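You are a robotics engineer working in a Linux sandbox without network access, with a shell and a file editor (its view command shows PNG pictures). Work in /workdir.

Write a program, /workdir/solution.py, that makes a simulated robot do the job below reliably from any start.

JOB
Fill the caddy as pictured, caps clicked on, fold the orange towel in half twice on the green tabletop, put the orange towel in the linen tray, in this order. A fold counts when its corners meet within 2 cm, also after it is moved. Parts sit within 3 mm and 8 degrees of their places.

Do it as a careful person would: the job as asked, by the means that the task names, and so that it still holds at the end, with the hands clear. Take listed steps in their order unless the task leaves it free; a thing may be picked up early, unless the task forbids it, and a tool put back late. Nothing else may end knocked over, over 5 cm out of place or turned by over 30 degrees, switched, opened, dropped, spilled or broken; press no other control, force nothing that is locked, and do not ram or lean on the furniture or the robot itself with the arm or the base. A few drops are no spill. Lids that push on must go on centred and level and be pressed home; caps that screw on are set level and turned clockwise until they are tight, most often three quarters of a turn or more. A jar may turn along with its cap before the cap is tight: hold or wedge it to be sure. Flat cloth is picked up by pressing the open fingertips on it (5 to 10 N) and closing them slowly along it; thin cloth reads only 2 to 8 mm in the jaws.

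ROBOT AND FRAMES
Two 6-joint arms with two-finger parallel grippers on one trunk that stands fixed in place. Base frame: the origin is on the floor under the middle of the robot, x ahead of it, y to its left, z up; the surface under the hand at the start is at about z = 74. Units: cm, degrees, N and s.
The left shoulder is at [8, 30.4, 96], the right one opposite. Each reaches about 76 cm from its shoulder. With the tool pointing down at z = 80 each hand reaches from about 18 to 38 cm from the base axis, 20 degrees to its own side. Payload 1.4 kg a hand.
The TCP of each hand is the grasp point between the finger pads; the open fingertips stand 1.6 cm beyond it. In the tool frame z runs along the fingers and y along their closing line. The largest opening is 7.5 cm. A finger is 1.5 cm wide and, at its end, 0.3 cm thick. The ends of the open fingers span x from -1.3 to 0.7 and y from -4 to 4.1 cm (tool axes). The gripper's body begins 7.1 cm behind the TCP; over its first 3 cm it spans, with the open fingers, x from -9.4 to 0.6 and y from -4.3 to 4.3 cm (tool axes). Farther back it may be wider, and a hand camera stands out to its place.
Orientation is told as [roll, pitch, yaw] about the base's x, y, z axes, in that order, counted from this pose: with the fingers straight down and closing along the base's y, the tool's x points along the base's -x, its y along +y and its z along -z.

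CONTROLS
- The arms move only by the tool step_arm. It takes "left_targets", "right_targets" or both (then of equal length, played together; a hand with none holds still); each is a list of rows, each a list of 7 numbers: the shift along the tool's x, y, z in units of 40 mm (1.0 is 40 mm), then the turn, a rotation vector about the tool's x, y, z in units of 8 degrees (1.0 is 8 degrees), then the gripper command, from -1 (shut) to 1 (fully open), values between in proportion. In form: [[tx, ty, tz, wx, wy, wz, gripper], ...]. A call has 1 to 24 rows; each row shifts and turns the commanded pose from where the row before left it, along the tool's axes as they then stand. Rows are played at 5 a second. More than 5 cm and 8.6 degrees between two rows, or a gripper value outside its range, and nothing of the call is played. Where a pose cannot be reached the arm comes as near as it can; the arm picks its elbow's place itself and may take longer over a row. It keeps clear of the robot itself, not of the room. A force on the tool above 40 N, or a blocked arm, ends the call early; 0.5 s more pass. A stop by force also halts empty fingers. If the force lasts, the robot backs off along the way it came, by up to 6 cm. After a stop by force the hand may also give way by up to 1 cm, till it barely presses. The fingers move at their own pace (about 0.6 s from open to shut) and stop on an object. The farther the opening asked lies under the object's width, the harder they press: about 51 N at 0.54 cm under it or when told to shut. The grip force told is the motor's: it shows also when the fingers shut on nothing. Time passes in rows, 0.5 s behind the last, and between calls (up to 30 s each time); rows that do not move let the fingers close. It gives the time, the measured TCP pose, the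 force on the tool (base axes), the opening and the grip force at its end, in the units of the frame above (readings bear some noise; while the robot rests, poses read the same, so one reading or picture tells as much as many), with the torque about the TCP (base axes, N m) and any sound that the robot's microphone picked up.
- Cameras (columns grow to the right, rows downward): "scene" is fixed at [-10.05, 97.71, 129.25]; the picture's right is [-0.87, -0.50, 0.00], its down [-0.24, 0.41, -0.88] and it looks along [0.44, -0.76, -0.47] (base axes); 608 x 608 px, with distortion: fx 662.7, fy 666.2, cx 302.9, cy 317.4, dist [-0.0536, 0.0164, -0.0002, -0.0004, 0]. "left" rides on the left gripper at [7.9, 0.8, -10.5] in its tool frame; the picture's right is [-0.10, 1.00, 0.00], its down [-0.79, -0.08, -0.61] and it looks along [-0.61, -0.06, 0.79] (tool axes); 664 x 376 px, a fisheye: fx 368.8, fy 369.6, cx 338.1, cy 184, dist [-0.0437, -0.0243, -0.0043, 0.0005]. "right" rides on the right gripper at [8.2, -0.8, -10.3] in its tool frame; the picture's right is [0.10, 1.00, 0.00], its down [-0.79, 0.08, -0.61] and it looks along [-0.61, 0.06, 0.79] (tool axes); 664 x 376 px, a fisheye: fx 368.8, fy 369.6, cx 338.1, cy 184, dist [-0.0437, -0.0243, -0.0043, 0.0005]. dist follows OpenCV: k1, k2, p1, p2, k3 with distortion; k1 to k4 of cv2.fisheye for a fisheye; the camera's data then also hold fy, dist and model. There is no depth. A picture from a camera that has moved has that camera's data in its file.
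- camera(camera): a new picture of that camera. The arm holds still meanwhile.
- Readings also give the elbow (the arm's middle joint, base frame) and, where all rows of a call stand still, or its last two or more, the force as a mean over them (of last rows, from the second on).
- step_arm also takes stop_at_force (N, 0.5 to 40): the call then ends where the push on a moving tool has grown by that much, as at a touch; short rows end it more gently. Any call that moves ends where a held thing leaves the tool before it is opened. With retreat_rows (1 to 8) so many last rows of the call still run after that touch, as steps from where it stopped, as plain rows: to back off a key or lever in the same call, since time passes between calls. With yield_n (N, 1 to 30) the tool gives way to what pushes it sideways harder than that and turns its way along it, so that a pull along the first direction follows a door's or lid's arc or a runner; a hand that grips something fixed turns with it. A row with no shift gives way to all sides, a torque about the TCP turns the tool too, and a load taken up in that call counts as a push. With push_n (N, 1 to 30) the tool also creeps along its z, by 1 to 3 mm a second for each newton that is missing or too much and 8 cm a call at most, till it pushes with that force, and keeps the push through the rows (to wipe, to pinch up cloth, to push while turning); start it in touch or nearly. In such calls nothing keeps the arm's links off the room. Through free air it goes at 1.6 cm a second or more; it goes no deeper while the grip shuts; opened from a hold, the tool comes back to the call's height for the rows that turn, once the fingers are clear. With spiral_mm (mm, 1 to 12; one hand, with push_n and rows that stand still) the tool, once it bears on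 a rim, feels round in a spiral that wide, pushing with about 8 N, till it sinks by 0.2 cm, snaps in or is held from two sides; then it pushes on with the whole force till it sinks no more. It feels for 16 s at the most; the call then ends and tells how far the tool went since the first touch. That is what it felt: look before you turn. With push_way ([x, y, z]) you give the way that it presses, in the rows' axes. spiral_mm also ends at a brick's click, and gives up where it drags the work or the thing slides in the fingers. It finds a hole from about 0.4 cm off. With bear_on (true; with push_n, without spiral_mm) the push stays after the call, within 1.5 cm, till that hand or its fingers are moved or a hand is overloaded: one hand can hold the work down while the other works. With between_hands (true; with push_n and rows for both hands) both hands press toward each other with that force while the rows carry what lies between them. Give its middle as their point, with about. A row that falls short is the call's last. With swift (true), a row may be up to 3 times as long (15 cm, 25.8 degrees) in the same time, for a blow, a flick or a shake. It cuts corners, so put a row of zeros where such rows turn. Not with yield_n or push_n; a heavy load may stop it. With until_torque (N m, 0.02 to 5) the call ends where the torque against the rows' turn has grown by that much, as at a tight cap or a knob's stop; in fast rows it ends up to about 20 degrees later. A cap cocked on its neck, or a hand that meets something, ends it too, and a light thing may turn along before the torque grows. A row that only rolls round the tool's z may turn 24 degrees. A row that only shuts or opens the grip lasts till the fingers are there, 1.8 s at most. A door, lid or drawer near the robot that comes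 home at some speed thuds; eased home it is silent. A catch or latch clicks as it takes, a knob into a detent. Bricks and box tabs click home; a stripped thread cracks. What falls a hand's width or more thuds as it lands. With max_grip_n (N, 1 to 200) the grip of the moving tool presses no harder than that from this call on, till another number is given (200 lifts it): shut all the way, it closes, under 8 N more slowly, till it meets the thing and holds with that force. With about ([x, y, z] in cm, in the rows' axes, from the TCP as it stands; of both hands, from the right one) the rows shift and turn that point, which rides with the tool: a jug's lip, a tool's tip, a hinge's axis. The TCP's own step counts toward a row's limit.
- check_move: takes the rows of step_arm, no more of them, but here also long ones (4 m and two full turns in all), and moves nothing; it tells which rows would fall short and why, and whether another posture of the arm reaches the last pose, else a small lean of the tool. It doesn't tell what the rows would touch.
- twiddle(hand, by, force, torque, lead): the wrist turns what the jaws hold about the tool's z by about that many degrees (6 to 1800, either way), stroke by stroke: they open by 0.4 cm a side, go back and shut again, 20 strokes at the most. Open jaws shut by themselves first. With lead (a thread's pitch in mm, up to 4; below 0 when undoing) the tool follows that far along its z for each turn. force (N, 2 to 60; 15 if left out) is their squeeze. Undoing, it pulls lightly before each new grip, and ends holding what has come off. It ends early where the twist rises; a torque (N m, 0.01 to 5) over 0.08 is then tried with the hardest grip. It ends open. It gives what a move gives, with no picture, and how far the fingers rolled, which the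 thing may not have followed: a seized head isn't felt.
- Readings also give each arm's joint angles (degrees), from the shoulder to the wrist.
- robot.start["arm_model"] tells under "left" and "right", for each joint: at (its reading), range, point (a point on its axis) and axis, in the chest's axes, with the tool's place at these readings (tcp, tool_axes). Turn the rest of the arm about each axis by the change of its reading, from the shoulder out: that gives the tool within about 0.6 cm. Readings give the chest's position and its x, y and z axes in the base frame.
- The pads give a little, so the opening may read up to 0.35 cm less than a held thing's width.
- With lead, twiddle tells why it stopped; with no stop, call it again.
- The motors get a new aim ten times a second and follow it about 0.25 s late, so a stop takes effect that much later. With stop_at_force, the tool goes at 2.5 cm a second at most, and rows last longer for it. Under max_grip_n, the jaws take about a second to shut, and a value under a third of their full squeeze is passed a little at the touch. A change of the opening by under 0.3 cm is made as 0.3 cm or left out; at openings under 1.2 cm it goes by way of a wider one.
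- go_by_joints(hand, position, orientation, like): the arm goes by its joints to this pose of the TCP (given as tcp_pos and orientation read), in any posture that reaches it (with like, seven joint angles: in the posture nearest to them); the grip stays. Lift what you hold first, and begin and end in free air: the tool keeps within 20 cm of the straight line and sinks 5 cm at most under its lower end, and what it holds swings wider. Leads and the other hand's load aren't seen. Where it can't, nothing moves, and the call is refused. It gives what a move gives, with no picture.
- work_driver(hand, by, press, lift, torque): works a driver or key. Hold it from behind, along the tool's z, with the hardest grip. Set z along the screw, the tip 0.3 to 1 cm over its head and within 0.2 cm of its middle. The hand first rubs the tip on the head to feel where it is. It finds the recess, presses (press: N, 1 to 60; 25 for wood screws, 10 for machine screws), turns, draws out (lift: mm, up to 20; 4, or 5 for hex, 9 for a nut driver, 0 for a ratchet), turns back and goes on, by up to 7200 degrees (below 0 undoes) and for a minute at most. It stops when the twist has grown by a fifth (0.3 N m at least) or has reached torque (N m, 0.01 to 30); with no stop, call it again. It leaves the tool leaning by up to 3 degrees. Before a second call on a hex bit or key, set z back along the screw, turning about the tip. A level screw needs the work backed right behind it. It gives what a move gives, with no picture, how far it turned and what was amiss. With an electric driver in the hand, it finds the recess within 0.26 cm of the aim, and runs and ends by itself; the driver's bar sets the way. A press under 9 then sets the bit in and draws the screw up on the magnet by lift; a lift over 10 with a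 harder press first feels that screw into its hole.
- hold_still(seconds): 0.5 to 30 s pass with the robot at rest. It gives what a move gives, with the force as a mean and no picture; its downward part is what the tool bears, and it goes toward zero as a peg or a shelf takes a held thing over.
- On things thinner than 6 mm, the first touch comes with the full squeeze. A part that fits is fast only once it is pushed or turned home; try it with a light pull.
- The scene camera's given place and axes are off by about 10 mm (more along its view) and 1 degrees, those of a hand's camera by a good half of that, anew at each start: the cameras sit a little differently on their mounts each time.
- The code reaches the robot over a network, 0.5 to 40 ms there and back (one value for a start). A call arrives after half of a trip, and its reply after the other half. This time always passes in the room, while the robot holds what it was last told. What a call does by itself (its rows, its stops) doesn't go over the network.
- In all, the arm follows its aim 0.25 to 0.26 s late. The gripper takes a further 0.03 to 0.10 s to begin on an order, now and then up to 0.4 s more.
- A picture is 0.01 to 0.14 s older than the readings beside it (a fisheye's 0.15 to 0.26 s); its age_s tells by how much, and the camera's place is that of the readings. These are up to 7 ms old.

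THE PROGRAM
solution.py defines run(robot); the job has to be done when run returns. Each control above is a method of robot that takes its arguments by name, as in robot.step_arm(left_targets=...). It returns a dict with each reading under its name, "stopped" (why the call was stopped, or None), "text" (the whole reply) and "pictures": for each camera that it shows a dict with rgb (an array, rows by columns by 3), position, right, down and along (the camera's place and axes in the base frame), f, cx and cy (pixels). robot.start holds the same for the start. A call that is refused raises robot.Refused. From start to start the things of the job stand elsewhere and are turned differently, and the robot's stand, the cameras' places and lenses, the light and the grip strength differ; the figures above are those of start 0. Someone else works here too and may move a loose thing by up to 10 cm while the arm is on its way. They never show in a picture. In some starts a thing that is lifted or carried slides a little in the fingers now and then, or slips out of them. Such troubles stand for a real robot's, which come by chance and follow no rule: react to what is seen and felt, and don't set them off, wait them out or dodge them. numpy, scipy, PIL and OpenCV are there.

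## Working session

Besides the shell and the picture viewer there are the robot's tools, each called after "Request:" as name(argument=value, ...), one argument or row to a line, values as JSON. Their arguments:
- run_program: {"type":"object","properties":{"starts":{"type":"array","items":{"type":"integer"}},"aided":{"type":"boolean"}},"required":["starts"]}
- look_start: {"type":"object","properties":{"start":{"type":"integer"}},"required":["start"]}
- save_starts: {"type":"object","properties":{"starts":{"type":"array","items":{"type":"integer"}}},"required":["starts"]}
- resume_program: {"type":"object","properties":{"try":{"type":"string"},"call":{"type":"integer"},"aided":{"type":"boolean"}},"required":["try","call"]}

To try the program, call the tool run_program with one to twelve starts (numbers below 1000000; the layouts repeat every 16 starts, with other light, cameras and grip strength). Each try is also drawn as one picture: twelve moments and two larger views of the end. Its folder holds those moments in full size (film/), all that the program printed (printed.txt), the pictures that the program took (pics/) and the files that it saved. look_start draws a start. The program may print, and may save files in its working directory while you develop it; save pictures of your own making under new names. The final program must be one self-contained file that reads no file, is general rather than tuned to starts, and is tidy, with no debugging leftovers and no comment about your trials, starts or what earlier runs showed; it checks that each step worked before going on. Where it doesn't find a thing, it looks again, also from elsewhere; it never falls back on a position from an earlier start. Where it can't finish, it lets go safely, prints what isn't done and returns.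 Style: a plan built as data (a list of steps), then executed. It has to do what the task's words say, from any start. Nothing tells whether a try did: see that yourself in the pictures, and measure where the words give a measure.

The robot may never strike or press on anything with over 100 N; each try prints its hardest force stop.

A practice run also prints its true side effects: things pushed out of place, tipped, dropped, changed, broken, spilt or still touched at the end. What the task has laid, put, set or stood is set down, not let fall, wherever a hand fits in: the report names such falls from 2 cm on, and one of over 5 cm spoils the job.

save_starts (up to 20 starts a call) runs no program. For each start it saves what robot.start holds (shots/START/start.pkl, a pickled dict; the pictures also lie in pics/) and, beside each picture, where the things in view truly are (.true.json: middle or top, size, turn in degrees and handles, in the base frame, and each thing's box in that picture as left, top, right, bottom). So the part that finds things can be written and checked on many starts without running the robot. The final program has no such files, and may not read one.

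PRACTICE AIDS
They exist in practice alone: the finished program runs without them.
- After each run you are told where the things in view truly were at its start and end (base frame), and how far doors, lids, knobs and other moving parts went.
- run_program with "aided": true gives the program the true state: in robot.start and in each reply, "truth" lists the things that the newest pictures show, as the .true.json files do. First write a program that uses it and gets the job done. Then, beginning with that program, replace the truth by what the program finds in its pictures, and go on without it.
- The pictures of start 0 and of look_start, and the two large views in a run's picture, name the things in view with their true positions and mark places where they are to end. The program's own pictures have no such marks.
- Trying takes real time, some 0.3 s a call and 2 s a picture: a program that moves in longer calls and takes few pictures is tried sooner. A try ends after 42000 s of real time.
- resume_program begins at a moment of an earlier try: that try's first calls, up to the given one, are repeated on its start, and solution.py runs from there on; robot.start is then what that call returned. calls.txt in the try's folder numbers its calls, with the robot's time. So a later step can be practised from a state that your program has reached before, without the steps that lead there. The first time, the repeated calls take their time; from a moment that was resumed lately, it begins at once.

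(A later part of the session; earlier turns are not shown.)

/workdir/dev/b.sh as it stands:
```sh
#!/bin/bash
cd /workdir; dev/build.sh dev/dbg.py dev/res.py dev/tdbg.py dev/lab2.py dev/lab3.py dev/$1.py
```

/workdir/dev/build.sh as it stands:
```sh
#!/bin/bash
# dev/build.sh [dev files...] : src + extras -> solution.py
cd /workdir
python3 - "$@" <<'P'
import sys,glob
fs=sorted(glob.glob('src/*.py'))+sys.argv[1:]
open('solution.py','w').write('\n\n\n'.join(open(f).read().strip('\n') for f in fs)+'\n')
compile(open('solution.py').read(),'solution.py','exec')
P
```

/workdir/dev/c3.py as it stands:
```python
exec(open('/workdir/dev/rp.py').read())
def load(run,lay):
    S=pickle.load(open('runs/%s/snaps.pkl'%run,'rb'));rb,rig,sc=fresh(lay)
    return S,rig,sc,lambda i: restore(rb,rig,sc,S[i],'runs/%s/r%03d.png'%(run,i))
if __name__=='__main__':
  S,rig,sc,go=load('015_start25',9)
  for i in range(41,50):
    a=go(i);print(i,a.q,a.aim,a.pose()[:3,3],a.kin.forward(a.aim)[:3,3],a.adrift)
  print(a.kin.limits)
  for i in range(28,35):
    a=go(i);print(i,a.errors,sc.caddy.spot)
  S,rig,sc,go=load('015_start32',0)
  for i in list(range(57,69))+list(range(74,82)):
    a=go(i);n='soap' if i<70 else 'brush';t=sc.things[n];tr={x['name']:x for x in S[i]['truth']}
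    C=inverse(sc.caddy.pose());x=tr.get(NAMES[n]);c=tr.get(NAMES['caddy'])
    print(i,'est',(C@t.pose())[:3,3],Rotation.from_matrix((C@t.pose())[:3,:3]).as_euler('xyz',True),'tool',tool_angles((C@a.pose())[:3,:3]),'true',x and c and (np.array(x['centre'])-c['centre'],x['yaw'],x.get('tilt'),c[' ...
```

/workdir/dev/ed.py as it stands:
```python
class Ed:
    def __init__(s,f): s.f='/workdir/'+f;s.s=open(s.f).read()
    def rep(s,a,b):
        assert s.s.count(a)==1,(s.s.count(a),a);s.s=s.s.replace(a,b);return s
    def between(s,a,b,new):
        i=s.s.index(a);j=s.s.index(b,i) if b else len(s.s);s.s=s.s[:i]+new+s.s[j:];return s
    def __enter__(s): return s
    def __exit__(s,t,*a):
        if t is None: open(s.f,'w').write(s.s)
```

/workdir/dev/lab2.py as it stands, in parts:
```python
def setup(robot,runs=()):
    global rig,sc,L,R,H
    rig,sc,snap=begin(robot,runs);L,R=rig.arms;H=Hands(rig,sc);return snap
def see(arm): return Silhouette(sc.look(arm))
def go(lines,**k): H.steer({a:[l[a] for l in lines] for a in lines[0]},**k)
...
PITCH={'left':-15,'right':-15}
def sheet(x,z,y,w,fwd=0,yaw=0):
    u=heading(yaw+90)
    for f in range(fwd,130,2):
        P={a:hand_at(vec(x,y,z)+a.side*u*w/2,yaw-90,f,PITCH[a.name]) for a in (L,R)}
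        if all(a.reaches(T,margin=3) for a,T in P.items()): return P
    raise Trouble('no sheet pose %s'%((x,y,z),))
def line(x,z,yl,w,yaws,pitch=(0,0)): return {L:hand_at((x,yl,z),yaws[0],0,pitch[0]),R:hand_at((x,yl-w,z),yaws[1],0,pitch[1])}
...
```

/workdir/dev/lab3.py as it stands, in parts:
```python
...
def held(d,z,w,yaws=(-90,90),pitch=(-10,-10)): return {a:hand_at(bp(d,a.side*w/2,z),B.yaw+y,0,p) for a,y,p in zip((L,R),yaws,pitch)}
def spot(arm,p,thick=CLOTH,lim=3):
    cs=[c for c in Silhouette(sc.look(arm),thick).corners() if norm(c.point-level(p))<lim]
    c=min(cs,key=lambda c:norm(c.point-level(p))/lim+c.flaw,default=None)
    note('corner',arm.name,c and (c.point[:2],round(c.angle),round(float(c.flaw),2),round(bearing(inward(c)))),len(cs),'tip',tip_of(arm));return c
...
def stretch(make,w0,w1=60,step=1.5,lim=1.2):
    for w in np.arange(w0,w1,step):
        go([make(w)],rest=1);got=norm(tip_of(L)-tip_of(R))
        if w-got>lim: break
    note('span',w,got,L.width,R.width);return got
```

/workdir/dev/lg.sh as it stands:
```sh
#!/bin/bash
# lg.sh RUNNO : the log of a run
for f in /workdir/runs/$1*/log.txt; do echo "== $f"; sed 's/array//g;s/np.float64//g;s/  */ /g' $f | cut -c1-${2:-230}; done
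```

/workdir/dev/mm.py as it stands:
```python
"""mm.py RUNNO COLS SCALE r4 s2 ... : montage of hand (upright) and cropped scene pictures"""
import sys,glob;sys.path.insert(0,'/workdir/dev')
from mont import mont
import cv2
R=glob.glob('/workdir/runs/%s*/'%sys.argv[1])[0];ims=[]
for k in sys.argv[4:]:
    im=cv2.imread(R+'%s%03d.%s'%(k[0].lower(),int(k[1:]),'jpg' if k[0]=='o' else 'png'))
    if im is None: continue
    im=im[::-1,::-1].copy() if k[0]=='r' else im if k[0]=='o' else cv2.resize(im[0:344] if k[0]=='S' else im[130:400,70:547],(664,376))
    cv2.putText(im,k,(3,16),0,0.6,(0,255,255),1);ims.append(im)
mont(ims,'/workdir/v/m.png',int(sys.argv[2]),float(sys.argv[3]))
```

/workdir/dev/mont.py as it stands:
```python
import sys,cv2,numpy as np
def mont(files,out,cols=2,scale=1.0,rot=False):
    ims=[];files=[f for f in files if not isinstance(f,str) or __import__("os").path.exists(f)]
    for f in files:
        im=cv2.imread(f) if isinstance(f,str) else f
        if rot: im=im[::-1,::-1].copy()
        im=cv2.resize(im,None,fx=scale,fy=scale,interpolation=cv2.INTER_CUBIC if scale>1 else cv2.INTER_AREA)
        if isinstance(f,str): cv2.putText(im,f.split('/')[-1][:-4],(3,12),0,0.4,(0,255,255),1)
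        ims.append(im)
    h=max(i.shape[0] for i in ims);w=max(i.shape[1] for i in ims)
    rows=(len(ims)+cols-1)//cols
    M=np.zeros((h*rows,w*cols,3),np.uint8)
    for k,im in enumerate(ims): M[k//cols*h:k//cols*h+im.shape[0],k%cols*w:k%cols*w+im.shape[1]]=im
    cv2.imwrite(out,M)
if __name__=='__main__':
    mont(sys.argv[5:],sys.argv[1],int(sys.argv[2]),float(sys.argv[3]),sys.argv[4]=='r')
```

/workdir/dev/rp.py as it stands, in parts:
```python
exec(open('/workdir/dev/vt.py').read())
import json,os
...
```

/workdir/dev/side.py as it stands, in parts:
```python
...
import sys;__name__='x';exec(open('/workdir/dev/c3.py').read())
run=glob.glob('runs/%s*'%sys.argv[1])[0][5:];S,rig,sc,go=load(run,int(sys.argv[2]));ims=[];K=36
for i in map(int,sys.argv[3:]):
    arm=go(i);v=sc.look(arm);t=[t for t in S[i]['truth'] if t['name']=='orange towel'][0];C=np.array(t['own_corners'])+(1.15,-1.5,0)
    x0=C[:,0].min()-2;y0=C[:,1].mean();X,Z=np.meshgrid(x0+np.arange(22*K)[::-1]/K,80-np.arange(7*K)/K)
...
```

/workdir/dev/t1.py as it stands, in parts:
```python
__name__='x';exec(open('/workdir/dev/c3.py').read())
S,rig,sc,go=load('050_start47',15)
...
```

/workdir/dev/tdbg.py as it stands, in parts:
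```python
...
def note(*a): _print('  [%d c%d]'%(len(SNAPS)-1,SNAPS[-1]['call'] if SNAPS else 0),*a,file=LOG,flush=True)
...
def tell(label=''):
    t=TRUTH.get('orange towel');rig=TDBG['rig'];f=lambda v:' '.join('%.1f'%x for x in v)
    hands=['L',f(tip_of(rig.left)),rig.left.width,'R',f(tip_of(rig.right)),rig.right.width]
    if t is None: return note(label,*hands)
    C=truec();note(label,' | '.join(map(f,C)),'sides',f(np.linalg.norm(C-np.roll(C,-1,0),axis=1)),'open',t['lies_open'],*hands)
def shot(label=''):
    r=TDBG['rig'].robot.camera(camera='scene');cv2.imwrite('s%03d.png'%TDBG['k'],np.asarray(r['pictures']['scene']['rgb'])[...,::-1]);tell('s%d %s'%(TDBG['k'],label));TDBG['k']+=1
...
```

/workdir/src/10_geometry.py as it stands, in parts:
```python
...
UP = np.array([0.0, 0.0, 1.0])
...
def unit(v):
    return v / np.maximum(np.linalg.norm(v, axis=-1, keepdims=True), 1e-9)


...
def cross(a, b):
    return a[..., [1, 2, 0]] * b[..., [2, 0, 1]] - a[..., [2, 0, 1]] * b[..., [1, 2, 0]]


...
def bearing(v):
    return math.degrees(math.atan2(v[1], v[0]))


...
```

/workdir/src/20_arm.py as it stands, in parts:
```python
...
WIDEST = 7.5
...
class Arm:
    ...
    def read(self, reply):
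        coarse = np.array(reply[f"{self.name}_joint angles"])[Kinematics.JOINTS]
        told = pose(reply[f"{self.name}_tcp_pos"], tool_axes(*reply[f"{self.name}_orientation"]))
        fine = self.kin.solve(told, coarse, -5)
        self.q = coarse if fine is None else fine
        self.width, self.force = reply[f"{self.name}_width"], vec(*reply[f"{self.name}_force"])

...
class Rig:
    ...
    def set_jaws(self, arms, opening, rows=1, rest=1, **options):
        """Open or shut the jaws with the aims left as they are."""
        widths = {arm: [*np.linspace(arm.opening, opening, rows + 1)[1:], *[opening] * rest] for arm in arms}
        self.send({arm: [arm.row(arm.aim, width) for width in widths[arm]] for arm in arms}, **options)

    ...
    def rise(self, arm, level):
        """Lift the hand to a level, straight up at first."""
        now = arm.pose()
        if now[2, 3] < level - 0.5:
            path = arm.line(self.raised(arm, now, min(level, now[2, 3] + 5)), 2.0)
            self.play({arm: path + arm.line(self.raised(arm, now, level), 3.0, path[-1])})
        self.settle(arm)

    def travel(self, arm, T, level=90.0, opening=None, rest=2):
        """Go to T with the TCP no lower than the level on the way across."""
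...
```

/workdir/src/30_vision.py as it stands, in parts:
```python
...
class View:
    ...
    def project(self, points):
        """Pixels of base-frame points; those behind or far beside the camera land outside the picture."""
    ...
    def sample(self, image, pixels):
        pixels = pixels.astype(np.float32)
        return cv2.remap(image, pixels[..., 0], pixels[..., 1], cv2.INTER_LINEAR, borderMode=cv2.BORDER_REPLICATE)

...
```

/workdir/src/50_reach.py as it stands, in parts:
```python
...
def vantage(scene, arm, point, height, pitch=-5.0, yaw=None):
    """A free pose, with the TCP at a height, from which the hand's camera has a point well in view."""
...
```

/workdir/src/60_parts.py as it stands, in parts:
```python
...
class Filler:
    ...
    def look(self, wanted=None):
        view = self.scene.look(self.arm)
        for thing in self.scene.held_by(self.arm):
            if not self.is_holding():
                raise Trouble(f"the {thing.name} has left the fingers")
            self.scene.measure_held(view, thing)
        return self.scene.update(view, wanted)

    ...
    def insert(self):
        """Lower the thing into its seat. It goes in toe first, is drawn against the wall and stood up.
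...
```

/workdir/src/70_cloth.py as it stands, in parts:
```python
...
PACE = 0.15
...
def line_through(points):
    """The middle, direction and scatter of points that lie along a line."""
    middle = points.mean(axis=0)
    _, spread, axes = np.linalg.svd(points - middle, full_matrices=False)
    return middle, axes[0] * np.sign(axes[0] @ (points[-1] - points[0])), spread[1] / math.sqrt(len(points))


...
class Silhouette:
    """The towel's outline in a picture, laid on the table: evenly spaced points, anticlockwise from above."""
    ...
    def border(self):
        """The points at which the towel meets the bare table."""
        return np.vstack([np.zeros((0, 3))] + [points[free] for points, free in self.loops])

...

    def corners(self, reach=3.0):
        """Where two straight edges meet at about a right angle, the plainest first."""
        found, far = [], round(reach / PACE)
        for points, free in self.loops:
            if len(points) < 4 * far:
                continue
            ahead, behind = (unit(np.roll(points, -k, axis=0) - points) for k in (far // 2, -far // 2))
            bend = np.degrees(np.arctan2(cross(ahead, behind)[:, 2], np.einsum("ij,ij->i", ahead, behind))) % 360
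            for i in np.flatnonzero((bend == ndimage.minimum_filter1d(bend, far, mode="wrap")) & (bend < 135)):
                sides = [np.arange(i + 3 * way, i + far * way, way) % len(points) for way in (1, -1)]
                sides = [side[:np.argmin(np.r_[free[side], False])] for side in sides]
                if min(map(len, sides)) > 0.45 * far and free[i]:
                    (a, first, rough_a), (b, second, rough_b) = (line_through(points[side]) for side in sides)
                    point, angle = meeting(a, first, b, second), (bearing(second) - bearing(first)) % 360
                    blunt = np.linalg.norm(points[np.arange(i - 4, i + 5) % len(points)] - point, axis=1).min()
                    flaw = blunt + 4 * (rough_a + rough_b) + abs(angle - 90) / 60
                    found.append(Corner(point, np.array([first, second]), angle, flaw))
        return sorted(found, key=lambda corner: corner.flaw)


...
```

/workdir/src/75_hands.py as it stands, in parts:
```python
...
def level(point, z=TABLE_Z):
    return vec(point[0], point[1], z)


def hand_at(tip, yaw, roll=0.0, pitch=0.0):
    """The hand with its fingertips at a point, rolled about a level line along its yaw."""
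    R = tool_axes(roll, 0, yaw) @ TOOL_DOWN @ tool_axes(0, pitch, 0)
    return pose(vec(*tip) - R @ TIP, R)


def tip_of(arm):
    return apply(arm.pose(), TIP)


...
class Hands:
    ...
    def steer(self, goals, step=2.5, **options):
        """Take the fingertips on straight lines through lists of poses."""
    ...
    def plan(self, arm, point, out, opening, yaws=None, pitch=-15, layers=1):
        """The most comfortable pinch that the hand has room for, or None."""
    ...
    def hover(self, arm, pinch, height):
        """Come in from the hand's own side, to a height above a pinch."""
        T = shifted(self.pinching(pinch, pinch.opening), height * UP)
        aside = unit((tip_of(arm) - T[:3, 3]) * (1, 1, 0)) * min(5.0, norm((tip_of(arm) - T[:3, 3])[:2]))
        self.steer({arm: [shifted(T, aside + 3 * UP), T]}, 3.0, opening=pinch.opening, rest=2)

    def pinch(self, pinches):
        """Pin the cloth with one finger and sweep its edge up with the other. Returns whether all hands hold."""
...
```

```bash
cd /workdir; dev/lg.sh 051 190; python3 dev/mm.py 051 3 0.6 s1 r7 r9 s2 r10 s3 s4 r12 r13
```

```text
== /workdir/runs/051_start36/log.txt
 [-1 c0] resumed 050_start36 91 0.022360679774999802
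 [2 c260] heap [44.26 -6.14 74. ] 354.75 [36.5 7. 74. ] [ 54.5 -16.5 74. ]
 [3 c263] pinched [('right', ([ 51.02, -13.64]), 51, -5, 0.46)] [0.46]
 [4 c268] 42.2 -0.8 74.2 | 53.3 -11.5 74.7 | 48.0 -18.7 74.4 | 35.1 3.6 74.3 sides 15.4 8.9 25.8 8.4 open 0.24 L 27.4 29.7 96.3 7.51 R 51.1 -13.9 75.7 0.46
 [5 c271] pinched [('left', ([40.21, 4.45]), 55, -5, 0.81)] [0.84]
 [6 c276] 42.3 -0.8 74.2 | 49.0 -15.3 83.4 | 44.6 -21.1 78.9 | 39.2 4.5 74.6 sides 18.4 8.6 26.5 6.2 open 0.24 L 40.4 4.4 76.0 0.81 R 46.1 -16.8 83.5 0.46
 [6 c276] span 52 50.75647017695843 0.78 0.43
 [6 c276] s0 hang 26.1 -5.1 79.1 | 29.7 -47.5 98.8 | 22.9 -40.2 86.8 | 26.4 2.9 98.5 sides 46.9 15.6 44.8 21.0 open 0.21 L 27.2 2.2 100.2 0.78 R 26.9 -46.8 100.4 0.43
 [6 c276] s1 laid 42.0 -2.3 74.3 | 60.5 -42.1 80.5 | 45.8 -36.5 75.3 | 56.6 4.1 79.5 sides 44.3 16.6 42.2 16.8 open 0.39 L 57.0 3.1 81.3 0.78 R 57.2 -42.4 81.3 0.43
 [7 c296] corner left (([42.18, -2.72]), 90, 0.26, -25) 1 tip [33.85 -5.66 87.97]
 [8 c298] corner left (([42. , -2.99]), 89, 0.14, -25) 1 tip [43.83 -3.34 76.5 ]
 [8 c298] pinched [('left', ([46.08, -3.1 ]), -70, -10, 0.52)] [0.52]
 [9 c303] took 45.3 -1.3 75.5 | 60.5 -42.1 80.4 | 45.8 -36.5 75.3 | 53.9 5.6 74.9 sides 43.8 16.5 42.9 11.0 open 0.46 L 45.9 -2.8 75.6 0.52 R 57.2 -42.4 81.3 0.43
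 [9 c303] span 47.5 46.03141897790871 0.52 0.43
 [11 c313] s2 hang2 47.5 15.3 103.9 | 51.1 -31.3 102.8 | 44.5 -18.9 94.3 | 51.1 13.9 78.3 sides 46.8 16.4 37.1 25.9 open 0.19 L 47.8 14.1 104.1 0.52 R 48.0 -31.8 103.8 0.43
 [11 c313] s3 34.1 14.7 97.3 | 36.8 -32.1 95.9 | 30.3 -19.9 88.5 | 39.5 12.7 74.3 sides 46.9 15.7 36.7 23.7 open 0.19 L 34.4 13.3 97.5 0.52 R 34.3 -32.1 97.8 0.43
 [11 c313] s4 25.0 14.8 79.9 | 27.3 -32.2 77.9 | 22.3 -19.6 74.6 | 39.4 13.2 74.3 sides 47.1 14.0 37.0 15.5 open 0.4 L 25.3 13.5 80.0 0.52 R 24.9 -32.1 80.0 0.43
```

View /workdir/v/m.png

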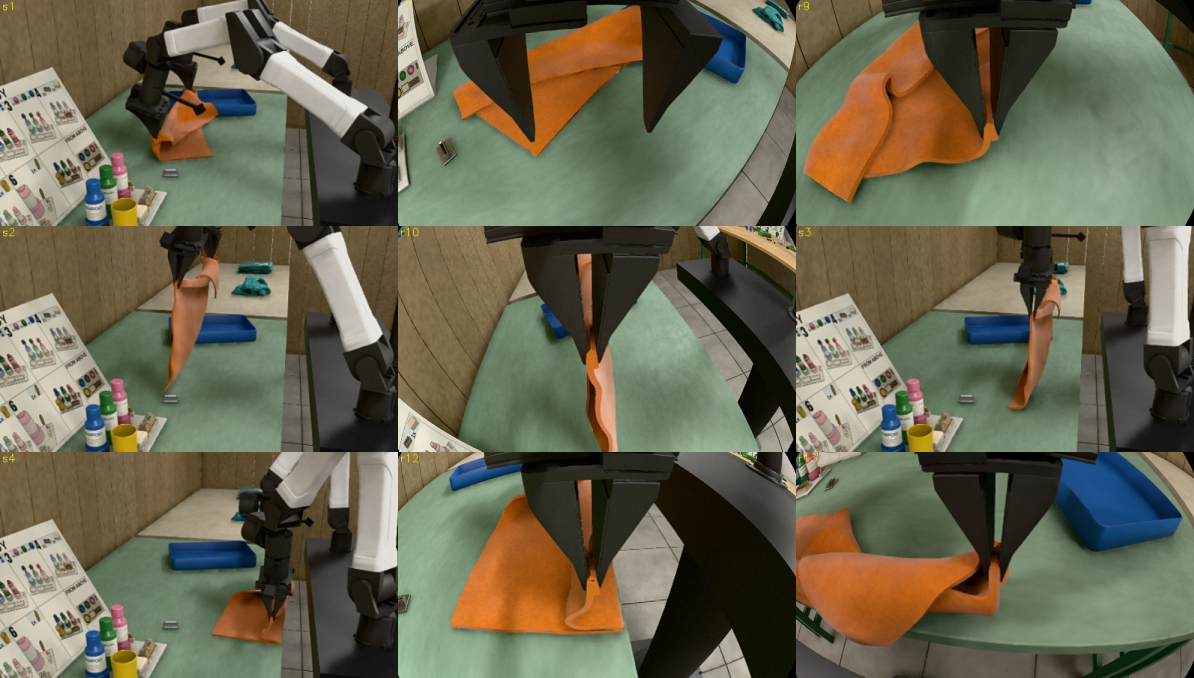

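```bash
cd /workdir; cat > dev/e31.py <<'E'
def body(robot):
    setup(robot,['051_start36'])
    for yaw,pitch in ((45,-20),(90,-10),(90,-35),(90,-60)):
        Y=dict(yaws=(-90,yaw),pitch=(-10,pitch))
        go([held(5,31,45,**Y)],rest=8);shot('%s %s'%(yaw,pitch));note(R.q)
    w=stretch(lambda w:held(5,31,w,**Y),44);h=26.5
    go([held(5,h+4,w,**Y)],rest=8);shot('hang2')
    go([held(-8,h-3,w,**Y)],step=1.5);shot()
    go([held(-16,h-10,w,**Y),held(-17,6,w,**Y)],step=1.5,rest=1);shot();see(L);see(R)
E
dev/b.sh e31
```

```text
(no output)
```

Request:
resume_program(
  try="051_start36",
  call=313,
  aided=true,
)

```text
start 36: the program ran to its end; ended at 529 s after 6 calls; force stops 0; side effects: kit towel is still touched; picture: runs/052_start36/film.png
truly, at the start (base frame, cm): shampoo bottle middle [27.8, 17.7, 79.1], turned 49.0 degrees; shower gel bottle middle [33.2, 44.6, 79.1], turned -77.0 degrees; conditioner bottle middle [30.1, 26.5, 79.1], turned -146.0 degrees; tooth mug middle [29.7, 38.2, 77.5], turned -1.0 degrees; guest soap middle [31.7, 8.3, 75.1], turned 63.0 degrees; small nail brush middle [45.9, 48.0, 75.2], turned 119.0 degrees; shower coin middle [50.6, 10.3, 75.8], turned -77.0 degrees; blue bottle cap middle [47.5, 15.9, 75.0], turned -74.0 degrees; green bottle cap middle [40.4, 38.8, 75.0], turned 72.0 degrees; pink bottle cap middle [36.2, 20.1, 75.0], turned 7.0 degrees; orange towel middle [44.5, -6.0, 76.1], its own corners [[42.2, -0.8, 74.2], [54.1, -11.9, 74.3], [48.3, -18.4, 74.7], [35.1, 3.6, 74.3]], 25% lying open; green tabletop top [57.0, -6.0, 74.0], turned 90.0 degrees; kit basket top [50.6, -46.2, 74.4], turned -71.0 degrees; token holder middle [50.8, 10.3, 74.7], turned -77.0 degrees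; shower caddy middle [55.0, 31.5, 75.7], turned -90.0 degrees
truly, at the end (base frame, cm): shampoo bottle middle [58.1, 38.7, 79.9], turned 83.0 degrees; shower gel bottle middle [58.2, 32.5, 79.9], turned -97.0 degrees; conditioner bottle middle [58.2, 26.3, 79.9], turned -146.0 degrees; tooth mug middle [51.9, 39.2, 78.3], turned -10.0 degrees; guest soap middle [51.8, 33.2, 75.9], turned 91.0 degrees; small nail brush middle [51.8, 26.5, 76.1], turned 91.0 degrees; shower coin middle [58.4, 21.8, 76.1], turned -89.0 degrees; blue bottle cap middle [58.1, 38.7, 84.9], turned -54.0 degrees; green bottle cap middle [58.2, 32.5, 84.9], turned 62.0 degrees; pink bottle cap middle [58.2, 26.3, 84.9], turned 18.0 degrees; orange towel middle [48.0, -8.8, 97.6], its own corners [[47.7, 14.6, 104.8], [48.9, -27.2, 105.8], [44.0, -20.2, 96.2], [51.5, 12.5, 79.5]], 19% lying open; green tabletop top [57.0, -6.0, 74.0], turned 90.0 degrees; token holder middle [50.7, 10.6, 74.7], turned -77.0 degrees; linen tray middle [50.6, -46.2, 76.2], turned -71.0 degrees; shower caddy middle [54.9, 31.5, 75.7], turned -90.0 degrees; leaflet middle [76.9, 31.5, 87.3], turned -94.0 degrees
TROUBLE the right hand cannot reach [ 48.  -31.5 105. ]
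```

```bash
cd /workdir; dev/lg.sh 052 190; python3 dev/mm.py 052 3 0.5 s0 s1 s2 s3 s4 s5 s6 r0 r1
```

```text
== /workdir/runs/052_start36/log.txt
 [-1 c0] resumed 051_start36 10 0.024494897427826907
 [-1 c0] s0 45 -20 47.9 14.4 104.6 | 51.1 -29.1 104.7 | 43.7 -20.3 96.0 | 51.7 12.7 79.1 sides 43.6 14.4 37.9 25.8 open 0.19 L 48.3 13.1 104.9 0.52 R 48.0 -31.0 105.0 0.43
 [-1 c0] [ -3.53 28.07 48.98 84.03 73.83 -43.67]
 [-1 c0] s1 90 -10 47.8 14.4 104.9 | 49.8 -26.9 104.6 | 43.2 -20.7 96.7 | 51.7 12.4 79.6 sides 41.3 12.0 38.2 25.7 open 0.19 L 48.0 13.0 105.1 0.52 R 48.0 -30.5 104.8 0.43
 [-1 c0] [ 0.86 23.16 57.22 84.19 77.99 -87.27]
 [-1 c0] s2 90 -35 47.7 14.6 104.8 | 48.9 -27.2 105.8 | 44.0 -20.2 96.2 | 51.5 12.5 79.5 sides 41.8 12.9 37.5 25.7 open 0.19 L 47.9 13.2 105.0 0.52 R 47.6 -30.7 104.9 0.43
 [-1 c0] [ -11.79 20.84 64.92 83.1 50.64 -102.37]
 [-1 c0] ## TROUBLE the right hand cannot reach [ 48. -31.5 105. ]
 [-1 c0] leant_out:1751 < steer:1767 < go:1946 < body:2012 < run:1970[ WARN:0@0.045] global loadsave.cpp:275 findDecoder imread_('/workdir/runs/052_start36/s003.png'): can't open/read file: check file path/integrity
[ WARN:0@0.045] global loadsave.cpp:275 findDecoder imread_('/workdir/runs/052_start36/s004.png'): can't open/read file: check file path/integrity
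[ WARN:0@0.045] global loadsave.cpp:275 findDecoder imread_('/workdir/runs/052_start36/s005.png'): can't open/read file: check file path/integrity
[ WARN:0@0.045] global loadsave.cpp:275 findDecoder imread_('/workdir/runs/052_start36/s006.png'): can't open/read file: check file path/integrity
[ WARN:0@0.045] global loadsave.cpp:275 findDecoder imread_('/workdir/runs/052_start36/r000.png'): can't open/read file: check file path/integrity
[ WARN:0@0.045] global loadsave.cpp:275 findDecoder imread_('/workdir/runs/052_start36/r001.png'): can't open/read file: check file path/integrity
```

View /workdir/v/m.png

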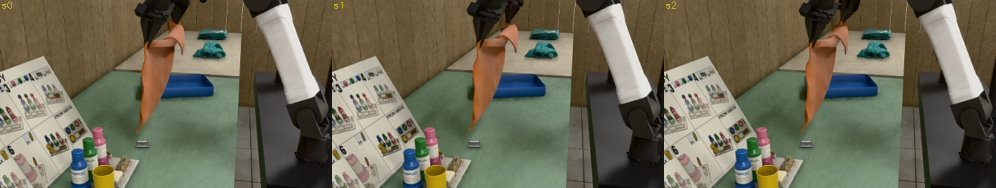

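```bash
cd /workdir; cat > dev/mc.py <<'E'
"""mc.py RUN COLS SCALE snaps.. : hand pictures with the true corners marked"""
import sys;__name__='x';exec(open('/workdir/dev/c3.py').read());sys.path.insert(0,'/workdir/dev')
from mont import mont
run=glob.glob('runs/%s*'%sys.argv[1])[0][5:];S,rig,sc,go=load(run,int(run.split('start')[1])%16);ims=[]
for i in map(int,sys.argv[4:]):
    arm=go(i);v=sc.look(arm);im=np.ascontiguousarray(v.rgb[::-1,::-1,::-1].astype(np.uint8))
    for t in S[i]['truth']:
        if t['name']=='orange towel':
            for k,p in enumerate(v.project(np.array(t['own_corners']))):
                p=(663-int(p[0]),375-int(p[1]));cv2.circle(im,p,3,(255,0,0),-1);cv2.putText(im,str(k),p,0,0.6,(255,255,255),1)
    cv2.putText(im,'r%d'%i,(3,16),0,0.6,(0,255,255),1);ims.append(im)
mont(ims,'/workdir/v/m.png',int(sys.argv[2]),float(sys.argv[3]))
E
cat dev/rp.py; python3 dev/mc.py 051 3 0.7 1 2 3 4 5 11
```

```text
exec(open('/workdir/dev/vt.py').read())
import json,os
NAMES={'caddy':'shower caddy','blue bottle':'shampoo bottle','green bottle':'shower gel bottle','pink bottle':'conditioner bottle','mug':'tooth mug','blue cap':'blue bottle cap','green cap':'green bottle cap','pink cap':'pink bottle cap','soap':'guest soap','brush':'small nail brush','coin holder':'token holder','coin':'shower coin'}
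def note(*a): print(' ',*a)
class Fake:
    def __init__(s,start): s.start=start
    def camera(s,camera): return {'pictures':{camera:s.p}}
def loadpic(f):
    p=json.load(open(f[:-4]+'.json'));p['rgb']=cv2.imread(f)[...,::-1];return p
def fresh(layout):
    start=pickle.load(open('/workdir/shots/%d/start.pkl'%layout,'rb'));rb=Fake(start);rig=Rig(rb);return rb,rig,Scene(rig)
def feed(rb,rig,f,width=7.5):
    arm=rig.left if 'left' in f else rig.right
    p=loadpic(f);T=camera_pose(p)@inverse(arm.mount)
    turn=-bearing(T[:3,3]-arm.kin.points[0]);q=arm.kin.solve(T,vec(turn,20,85,65,90,wrap(turn+bearing(-T[:3,0]))),-5)
    arm.travelled=norm(q-arm.q);arm.way=np.sign(q-arm.q).astype(int);arm.q=q;arm.width=width;rb.p=p;return arm
def pics(run,cam='left'): return sorted(glob.glob('/workdir/runs/%s/pics/*_%s.png'%(run,cam)))[1:]
def restore(rb,rig,sc,snap,f):
    n=len(snap['mean']);sc.mean[:n]=snap['mean'];sc.cov[:n,:n]=snap['cov']
    for a in rig.arms: vars(a).update(copy.deepcopy(snap['arms'][a.name]))
    for n,(h,o,pl,*se) in snap['things'].items():
        t=sc.things[n];t.holder=None if h is None else sc.things.get(h) or getattr(rig,h);t.offset=o;t.placed=pl;t.seated=se[0] if se else h in('caddy',)
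    rb.p=dict(snap['pic'],rgb=cv2.imread(f)[...,::-1]);return getattr(rig,snap['arm'])
```

View /workdir/v/m.png

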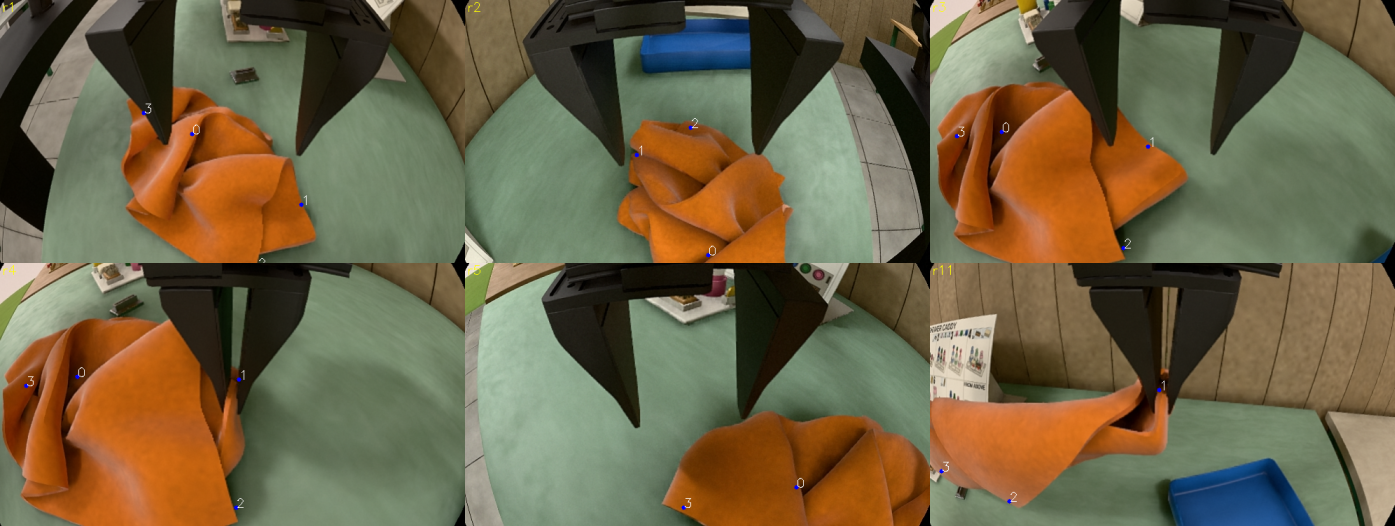

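```bash
cd /workdir
python3 - <<'E'
import sys;sys.path.insert(0,'dev')
from ed import Ed
with Ed('src/70_cloth.py') as e:
    e.rep('''    def corners(self, reach=3.0):''','''    def straights(self, least=4.0, bent=0.45):
        """The straight stretches of the border, each as its two ends in anticlockwise order."""
        found = []
        for points, free in self.loops:
            bends = cv2.approxPolyDP(points[:, None, :2].astype(np.float32), bent, True)[:, 0]
            cuts = np.union1d(cdist(bends, points[:, :2]).argmin(axis=1), np.flatnonzero(free != np.roll(free, 1)))
            for first, last in zip(cuts, np.r_[cuts[1:], cuts[0] + len(points)]):
                stretch = np.arange(first, last + 1) % len(points)
                if len(stretch) * PACE >= least and free[stretch[1:-1]].all():
                    middle, along, _ = line_through(points[stretch[2:-2]])
                    found.append(middle + np.outer((points[stretch[[0, -1]]] - middle) @ along, along))
        return found

    def corners(self, reach=3.0):''')
E
cat > dev/ms.py <<'E'
"""ms.py RUN COLS SCALE snaps.. : rectified top views with straights and true corners"""
import sys;__name__='x';exec(open('/workdir/dev/c3.py').read());sys.path.insert(0,'/workdir/dev')
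from mont import mont
run=glob.glob('runs/%s*'%sys.argv[1])[0][5:];S,rig,sc,go=load(run,int(run.split('start')[1])%16);ims=[];K=10;N=440
for i in map(int,sys.argv[4:]):
    arm=go(i);v=sc.look(arm);s=Silhouette(v);tt=[t for j in range(i+1) for t in S[j]['truth'] if t['name']=='orange towel'];c=np.array(tt[-1]['centre']) if tt else s.border().mean(0)
    U,V=np.meshgrid(np.arange(N),np.arange(N));im=v.sample(v.rgb,v.project(np.stack([c[0]+(N/2-V)/K,c[1]+(N/2-U)/K,U*0+74.4],-1)));im=np.ascontiguousarray(im[...,::-1].astype(np.uint8))
    px=lambda p:(int(N/2-(p[1]-c[1])*K),int(N/2-(p[0]-c[0])*K))
    for a,b in s.straights(): cv2.arrowedLine(im,px(a),px(b),(255,255,0),1,tipLength=0.05)
    for k,p in enumerate(tt[-1]['own_corners'] if tt else []): cv2.circle(im,px(p),3,(255,0,0),-1);cv2.putText(im,str(k),px(p),0,0.6,(255,255,255),1)
    cv2.putText(im,'r%d'%i,(3,16),0,0.6,(0,255,255),1);ims.append(im)
mont(ims,'/workdir/v/m.png',int(sys.argv[2]),float(sys.argv[3]))
E
python3 dev/ms.py 051 4 0.8 0 1 2 3
```

```text
(no output)
```

View /workdir/v/m.png

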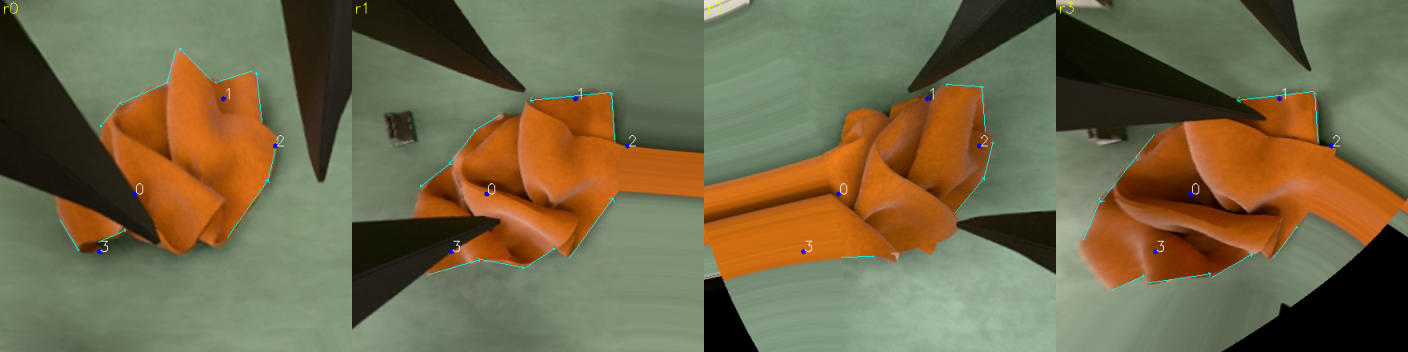

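```bash
cd /workdir
cat > dev/e32.py <<'E'
def free(arm,at,yaw,lim=10):
    rig.set_jaws([arm],WIDEST,rest=2);rig.rise(arm,90);rig.travel(arm,vantage(sc,arm,level(at),90,0,yaw),90);return spot(arm,at,lim=lim)
def take1(arm,c,toward,way=1):
    for k in range(2):
        i=int(np.argmax(c.edges@unit(level(toward)-c.point)));along=c.edges[i];into=cross(UP,along)*(1-2*i)
        p=H.plan(arm,c.point+3.8*into+1.5*along,-into,5,[bearing(along*way)],-15)
        if k==0: H.hover(arm,p,2.5);c=spot(arm,c.point) or c
    H.pinch({arm:p});see(arm);tell('took');return p
def body(robot):
    setup(robot,['051_start36']);yl=3;PITCH['right']=-12
    take1(L,spot(L,(42,-3)),(57,3));yaws=(10,0)
    w=stretch(lambda w:line(45,106,yl,w,yaws),38,step=2)-1
    go([line(56,105,yl,w,yaws)],rest=8)
    go([line(56,101,yl,w,yaws),line(41,96,yl,w,yaws),line(31,88,yl,w,yaws),line(27,81,yl,w,yaws)],step=2);shot('lay2')
    H.steer({L:[hand_at((26,yl+2,79),80)]})
    c=free(R,(50,yl+1),60);take1(R,c,tip_of(L),-1)
    y=yl-15;w=26.5
    H.steer({L:[hand_at((30,yl+2,90),30),hand_at((36,yl+2,102),-40,0,-15)],R:[hand_at((50,yl-8,90),-20,0,-15),hand_at((52,yl-15,102),-45,0,-15)]})
    go([sheet(46,108,y,w-1)])
    go([sheet(44,116,y,w),sheet(40,124,y,w),sheet(30,124,y,w)],rest=10);shot('hang')
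    go([sheet(30,121.5,y,w),sheet(38,118.5,y,w)],step=1.5)
    go([sheet(46,112,y,w),sheet(58,97,y,w)],step=2,rest=2);shot();see(L);see(R)
E
dev/b.sh e32
```

```text
(no output)
```

Request:
resume_program(
  try="051_start36",
  call=296,
  aided=true,
)

```text
start 36: the program ran to its end; ended at 495 s after 0 calls; force stops 0; side effects: kit towel is still touched; picture: runs/053_start36/film.png
truly, at the start (base frame, cm): shampoo bottle middle [27.8, 17.7, 79.1], turned 49.0 degrees; shower gel bottle middle [33.2, 44.6, 79.1], turned -77.0 degrees; conditioner bottle middle [30.1, 26.5, 79.1], turned -146.0 degrees; tooth mug middle [29.7, 38.2, 77.5], turned -1.0 degrees; guest soap middle [31.7, 8.3, 75.1], turned 63.0 degrees; small nail brush middle [45.9, 48.0, 75.2], turned 119.0 degrees; shower coin middle [50.6, 10.3, 75.8], turned -77.0 degrees; blue bottle cap middle [47.5, 15.9, 75.0], turned -74.0 degrees; green bottle cap middle [40.4, 38.8, 75.0], turned 72.0 degrees; pink bottle cap middle [36.2, 20.1, 75.0], turned 7.0 degrees; orange towel middle [44.5, -6.0, 76.1], its own corners [[42.2, -0.8, 74.2], [54.1, -11.9, 74.3], [48.3, -18.4, 74.7], [35.1, 3.6, 74.3]], 25% lying open; green tabletop top [57.0, -6.0, 74.0], turned 90.0 degrees; kit basket top [50.6, -46.2, 74.4], turned -71.0 degrees; token holder middle [50.8, 10.3, 74.7], turned -77.0 degrees; shower caddy middle [55.0, 31.5, 75.7], turned -90.0 degrees
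truly, at the end (base frame, cm): shampoo bottle middle [58.1, 38.7, 79.9], turned 83.0 degrees; shower gel bottle middle [58.2, 32.5, 79.9], turned -97.0 degrees; conditioner bottle middle [58.2, 26.3, 79.9], turned -146.0 degrees; tooth mug middle [51.9, 39.2, 78.3], turned -10.0 degrees; guest soap middle [51.8, 33.2, 75.9], turned 91.0 degrees; small nail brush middle [51.8, 26.5, 76.1], turned 91.0 degrees; shower coin middle [58.4, 21.8, 76.1], turned -89.0 degrees; blue bottle cap middle [58.1, 38.7, 84.9], turned -54.0 degrees; green bottle cap middle [58.2, 32.5, 84.9], turned 62.0 degrees; pink bottle cap middle [58.2, 26.3, 84.9], turned 18.0 degrees; orange towel middle [55.8, -19.2, 76.0], its own corners [[42.0, -2.3, 74.3], [60.5, -42.1, 80.4], [45.8, -36.5, 75.3], [54.6, 5.8, 74.7]], 47% lying open; green tabletop top [57.0, -6.0, 74.0], turned 90.0 degrees; kit basket top [50.6, -46.2, 74.4], turned -71.0 degrees; linen tray middle [50.6, -46.2, 76.2], turned -71.0 degrees; token holder middle [50.7, 10.6, 74.7], turned -77.0 degrees
TROUBLE
```

```bash
cd /workdir; dev/lg.sh 053 190; python3 dev/mm.py 053 3 0.5 s0 r3 r5 s1 s2 r7 2>/dev/null
```

```text
== /workdir/runs/053_start36/log.txt
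 [-1 c0] ## TROUBLE 
 [-1 c0] begin:1943 < setup:1957 < body:2030 < run:1983
```

View /workdir/v/m.png

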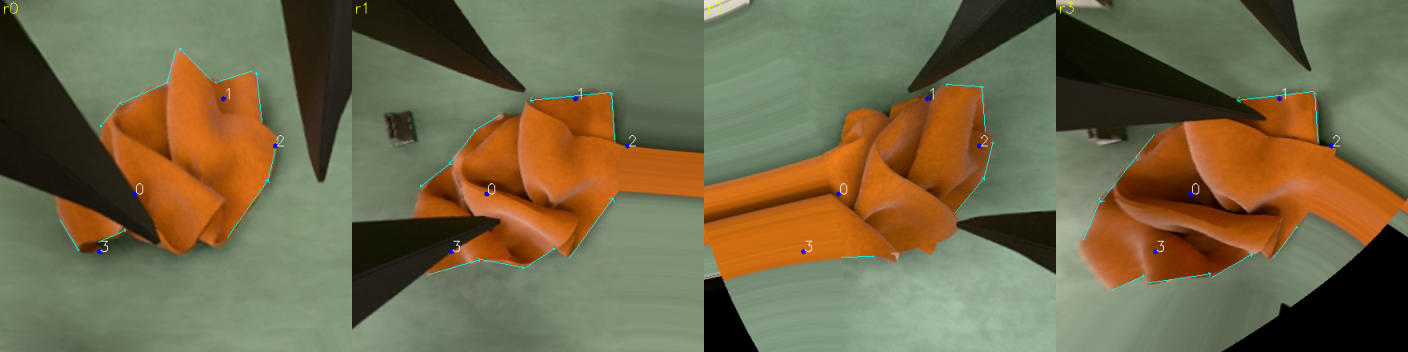

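Request:
resume_program(
  try="051_start36",
  call=297,
  aided=true,
)

```text
start 36: the program ran to its end; ended at 524 s after 16 calls; force stops 0; side effects: kit towel is still touched; picture: runs/054_start36/film.png
truly, at the start (base frame, cm): shampoo bottle middle [27.8, 17.7, 79.1], turned 49.0 degrees; shower gel bottle middle [33.2, 44.6, 79.1], turned -77.0 degrees; conditioner bottle middle [30.1, 26.5, 79.1], turned -146.0 degrees; tooth mug middle [29.7, 38.2, 77.5], turned -1.0 degrees; guest soap middle [31.7, 8.3, 75.1], turned 63.0 degrees; small nail brush middle [45.9, 48.0, 75.2], turned 119.0 degrees; shower coin middle [50.6, 10.3, 75.8], turned -77.0 degrees; blue bottle cap middle [47.5, 15.9, 75.0], turned -74.0 degrees; green bottle cap middle [40.4, 38.8, 75.0], turned 72.0 degrees; pink bottle cap middle [36.2, 20.1, 75.0], turned 7.0 degrees; orange towel middle [44.5, -6.0, 76.1], its own corners [[42.2, -0.8, 74.2], [54.1, -11.9, 74.3], [48.3, -18.4, 74.7], [35.1, 3.6, 74.3]], 25% lying open; green tabletop top [57.0, -6.0, 74.0], turned 90.0 degrees; kit basket top [50.6, -46.2, 74.4], turned -71.0 degrees; token holder middle [50.8, 10.3, 74.7], turned -77.0 degrees; shower caddy middle [55.0, 31.5, 75.7], turned -90.0 degrees
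truly, at the end (base frame, cm): shampoo bottle middle [58.1, 38.7, 79.9], turned 83.0 degrees; shower gel bottle middle [58.2, 32.5, 79.9], turned -97.0 degrees; conditioner bottle middle [58.2, 26.3, 79.9], turned -146.0 degrees; tooth mug middle [51.9, 39.2, 78.3], turned -10.0 degrees; guest soap middle [51.8, 33.2, 75.9], turned 91.0 degrees; small nail brush middle [51.8, 26.5, 76.1], turned 91.0 degrees; shower coin middle [58.4, 21.8, 76.1], turned -89.0 degrees; blue bottle cap middle [58.1, 38.7, 84.9], turned -54.0 degrees; green bottle cap middle [58.2, 32.5, 84.9], turned 62.0 degrees; pink bottle cap middle [58.2, 26.3, 84.9], turned 18.0 degrees; orange towel middle [31.7, -17.3, 76.3], its own corners [[25.8, 2.3, 81.3], [29.5, -40.4, 78.8], [26.4, -28.8, 74.3], [50.2, 3.6, 74.3]], 50% lying open; green tabletop top [57.0, -6.0, 74.0], turned 90.0 degrees; linen tray middle [50.6, -46.2, 76.2], turned -71.0 degrees; token holder middle [50.7, 10.6, 74.7], turned -77.0 degrees; shower caddy middle [54.9, 31.5, 75.7], turned -90.0 degrees
TROUBLE the left hand cannot reach [26.  5. 79.]
```

```bash
cd /workdir; dev/lg.sh 054 190; tail -1 runs/054*/calls.txt; python3 dev/mm.py 054 3 0.5 s0 r3 r5 s1 s2 r7 2>/dev/null
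```

```text
== /workdir/runs/054_start36/log.txt
 [-1 c0] resumed 051_start36 7 0.014142135623725625
 [0 c297] corner left (([42.19, -2.72]), 90, 0.24, -25) 1 tip [33.85 -5.66 87.97]
 [1 c299] corner left (([42.15, -2.59]), 88, 0.23, -26) 1 tip [43.98 -3.05 76.76]
 [1 c299] pinched [('left', ([44.78, -5.72]), 19, -15, 0.41)] [0.41]
 [2 c304] took 43.4 -5.4 75.8 | 60.5 -42.2 80.4 | 45.6 -36.6 75.4 | 54.2 5.5 74.7 sides 40.8 16.7 43.0 15.4 open 0.47 L 44.8 -5.4 75.9 0.41 R 57.2 -42.4 81.3 0.43
 [2 c304] span 46 44.28945302984007 0.38 0.46
 [2 c304] s0 lay2 25.8 2.3 81.3 | 29.5 -40.4 78.8 | 26.4 -28.8 74.3 | 50.2 3.6 74.3 sides 42.9 12.8 40.2 25.4 open 0.5 L 27.3 2.2 81.2 0.38 R 26.9 -40.3 80.7 0.43
 [2 c304] ## TROUBLE the left hand cannot reach [26. 5. 79.]
 [2 c304] leant_out:1764 < steer:1780 < body:2035 < run:1983
313 523.9 s camera
```

View /workdir/v/m.png

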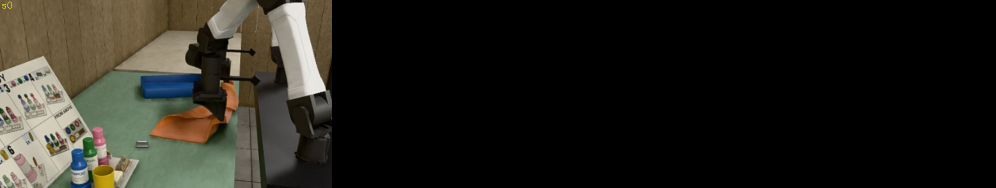

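```bash
cd /workdir; python3 - <<'E'
import sys;sys.path.insert(0,'dev')
from ed import Ed
with Ed('dev/e32.py') as e:
    e.rep("hand_at((26,yl+2,79),80)","hand_at((27,yl+4,79),50)")
    e.rep("shot();see(L);see(R)\n","""shot();see(L);see(R)
    go([sheet(56,84,y,w),sheet(54,78,y,w)],step=2,rest=1)
    rig.set_jaws([R],WIDEST,rest=2);H.steer({R:[hand_at((45,y-14,92),-60),hand_at((33,y-6,92),0)]})
    H.steer({L:[hand_at((54,yl,79),0)]})
    rig.travel(R,vantage(sc,R,level((31,yl)),88,0,30),88);c=spot(R,(31,yl),lim=8);shot()
""")
E
dev/b.sh e32
```

```text
(no output)
```

Request:
resume_program(
  try="051_start36",
  call=297,
  aided=true,
)

```text
start 36: the program ran to its end; ended at 532 s after 21 calls; force stops 0; side effects: kit towel is still touched; picture: runs/055_start36/film.png
truly, at the start (base frame, cm): shampoo bottle middle [27.8, 17.7, 79.1], turned 49.0 degrees; shower gel bottle middle [33.2, 44.6, 79.1], turned -77.0 degrees; conditioner bottle middle [30.1, 26.5, 79.1], turned -146.0 degrees; tooth mug middle [29.7, 38.2, 77.5], turned -1.0 degrees; guest soap middle [31.7, 8.3, 75.1], turned 63.0 degrees; small nail brush middle [45.9, 48.0, 75.2], turned 119.0 degrees; shower coin middle [50.6, 10.3, 75.8], turned -77.0 degrees; blue bottle cap middle [47.5, 15.9, 75.0], turned -74.0 degrees; green bottle cap middle [40.4, 38.8, 75.0], turned 72.0 degrees; pink bottle cap middle [36.2, 20.1, 75.0], turned 7.0 degrees; orange towel middle [44.5, -6.0, 76.1], its own corners [[42.2, -0.8, 74.2], [54.1, -11.9, 74.3], [48.3, -18.4, 74.7], [35.1, 3.6, 74.3]], 25% lying open; green tabletop top [57.0, -6.0, 74.0], turned 90.0 degrees; kit basket top [50.6, -46.2, 74.4], turned -71.0 degrees; token holder middle [50.8, 10.3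, 74.7], turned -77.0 degrees; shower caddy middle [55.0, 31.5, 75.7], turned -90.0 degrees
truly, at the end (base frame, cm): shampoo bottle middle [58.1, 38.7, 79.9], turned 83.0 degrees; shower gel bottle middle [58.2, 32.5, 79.9], turned -97.0 degrees; conditioner bottle middle [58.2, 26.3, 79.9], turned -146.0 degrees; tooth mug middle [51.9, 39.2, 78.3], turned -10.0 degrees; guest soap middle [51.8, 33.2, 75.9], turned 91.0 degrees; small nail brush middle [51.8, 26.5, 76.1], turned 91.0 degrees; shower coin middle [58.4, 21.8, 76.1], turned -89.0 degrees; blue bottle cap middle [58.1, 38.7, 84.9], turned -54.0 degrees; green bottle cap middle [58.2, 32.5, 84.9], turned 62.0 degrees; pink bottle cap middle [58.2, 26.3, 84.9], turned 18.0 degrees; orange towel middle [30.8, -13.7, 75.4], its own corners [[26.2, 5.8, 79.4], [24.6, -37.2, 74.4], [27.2, -25.0, 74.3], [50.7, 3.6, 74.3]], 50% lying open; green tabletop top [57.0, -6.0, 74.0], turned 90.0 degrees; token holder middle [50.7, 10.6, 74.7], turned -77.0 degrees; shower caddy middle [54.9, 31.5, 75.7], turned -90.0 degrees
TROUBLE 'NoneType' object has no attribute 'opening'
```

```bash
cd /workdir; dev/lg.sh 055 190 | tail -n +9; tail -1 runs/055*/calls.txt; python3 dev/mm.py 055 3 0.5 r3 r5 s1 s2 r8 s3 2>/dev/null
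```

```text
 [3 c317] corner right (([50.65, 3.14]), 92, 0.31, -147) 1 tip [45.87 -2.09 88.34]
 [3 c317] ## TROUBLE 'NoneType' object has no attribute 'opening'
 [3 c317] hover:1820 < take1:2027 < body:2036 < run:1983
318 532.3 s camera
```

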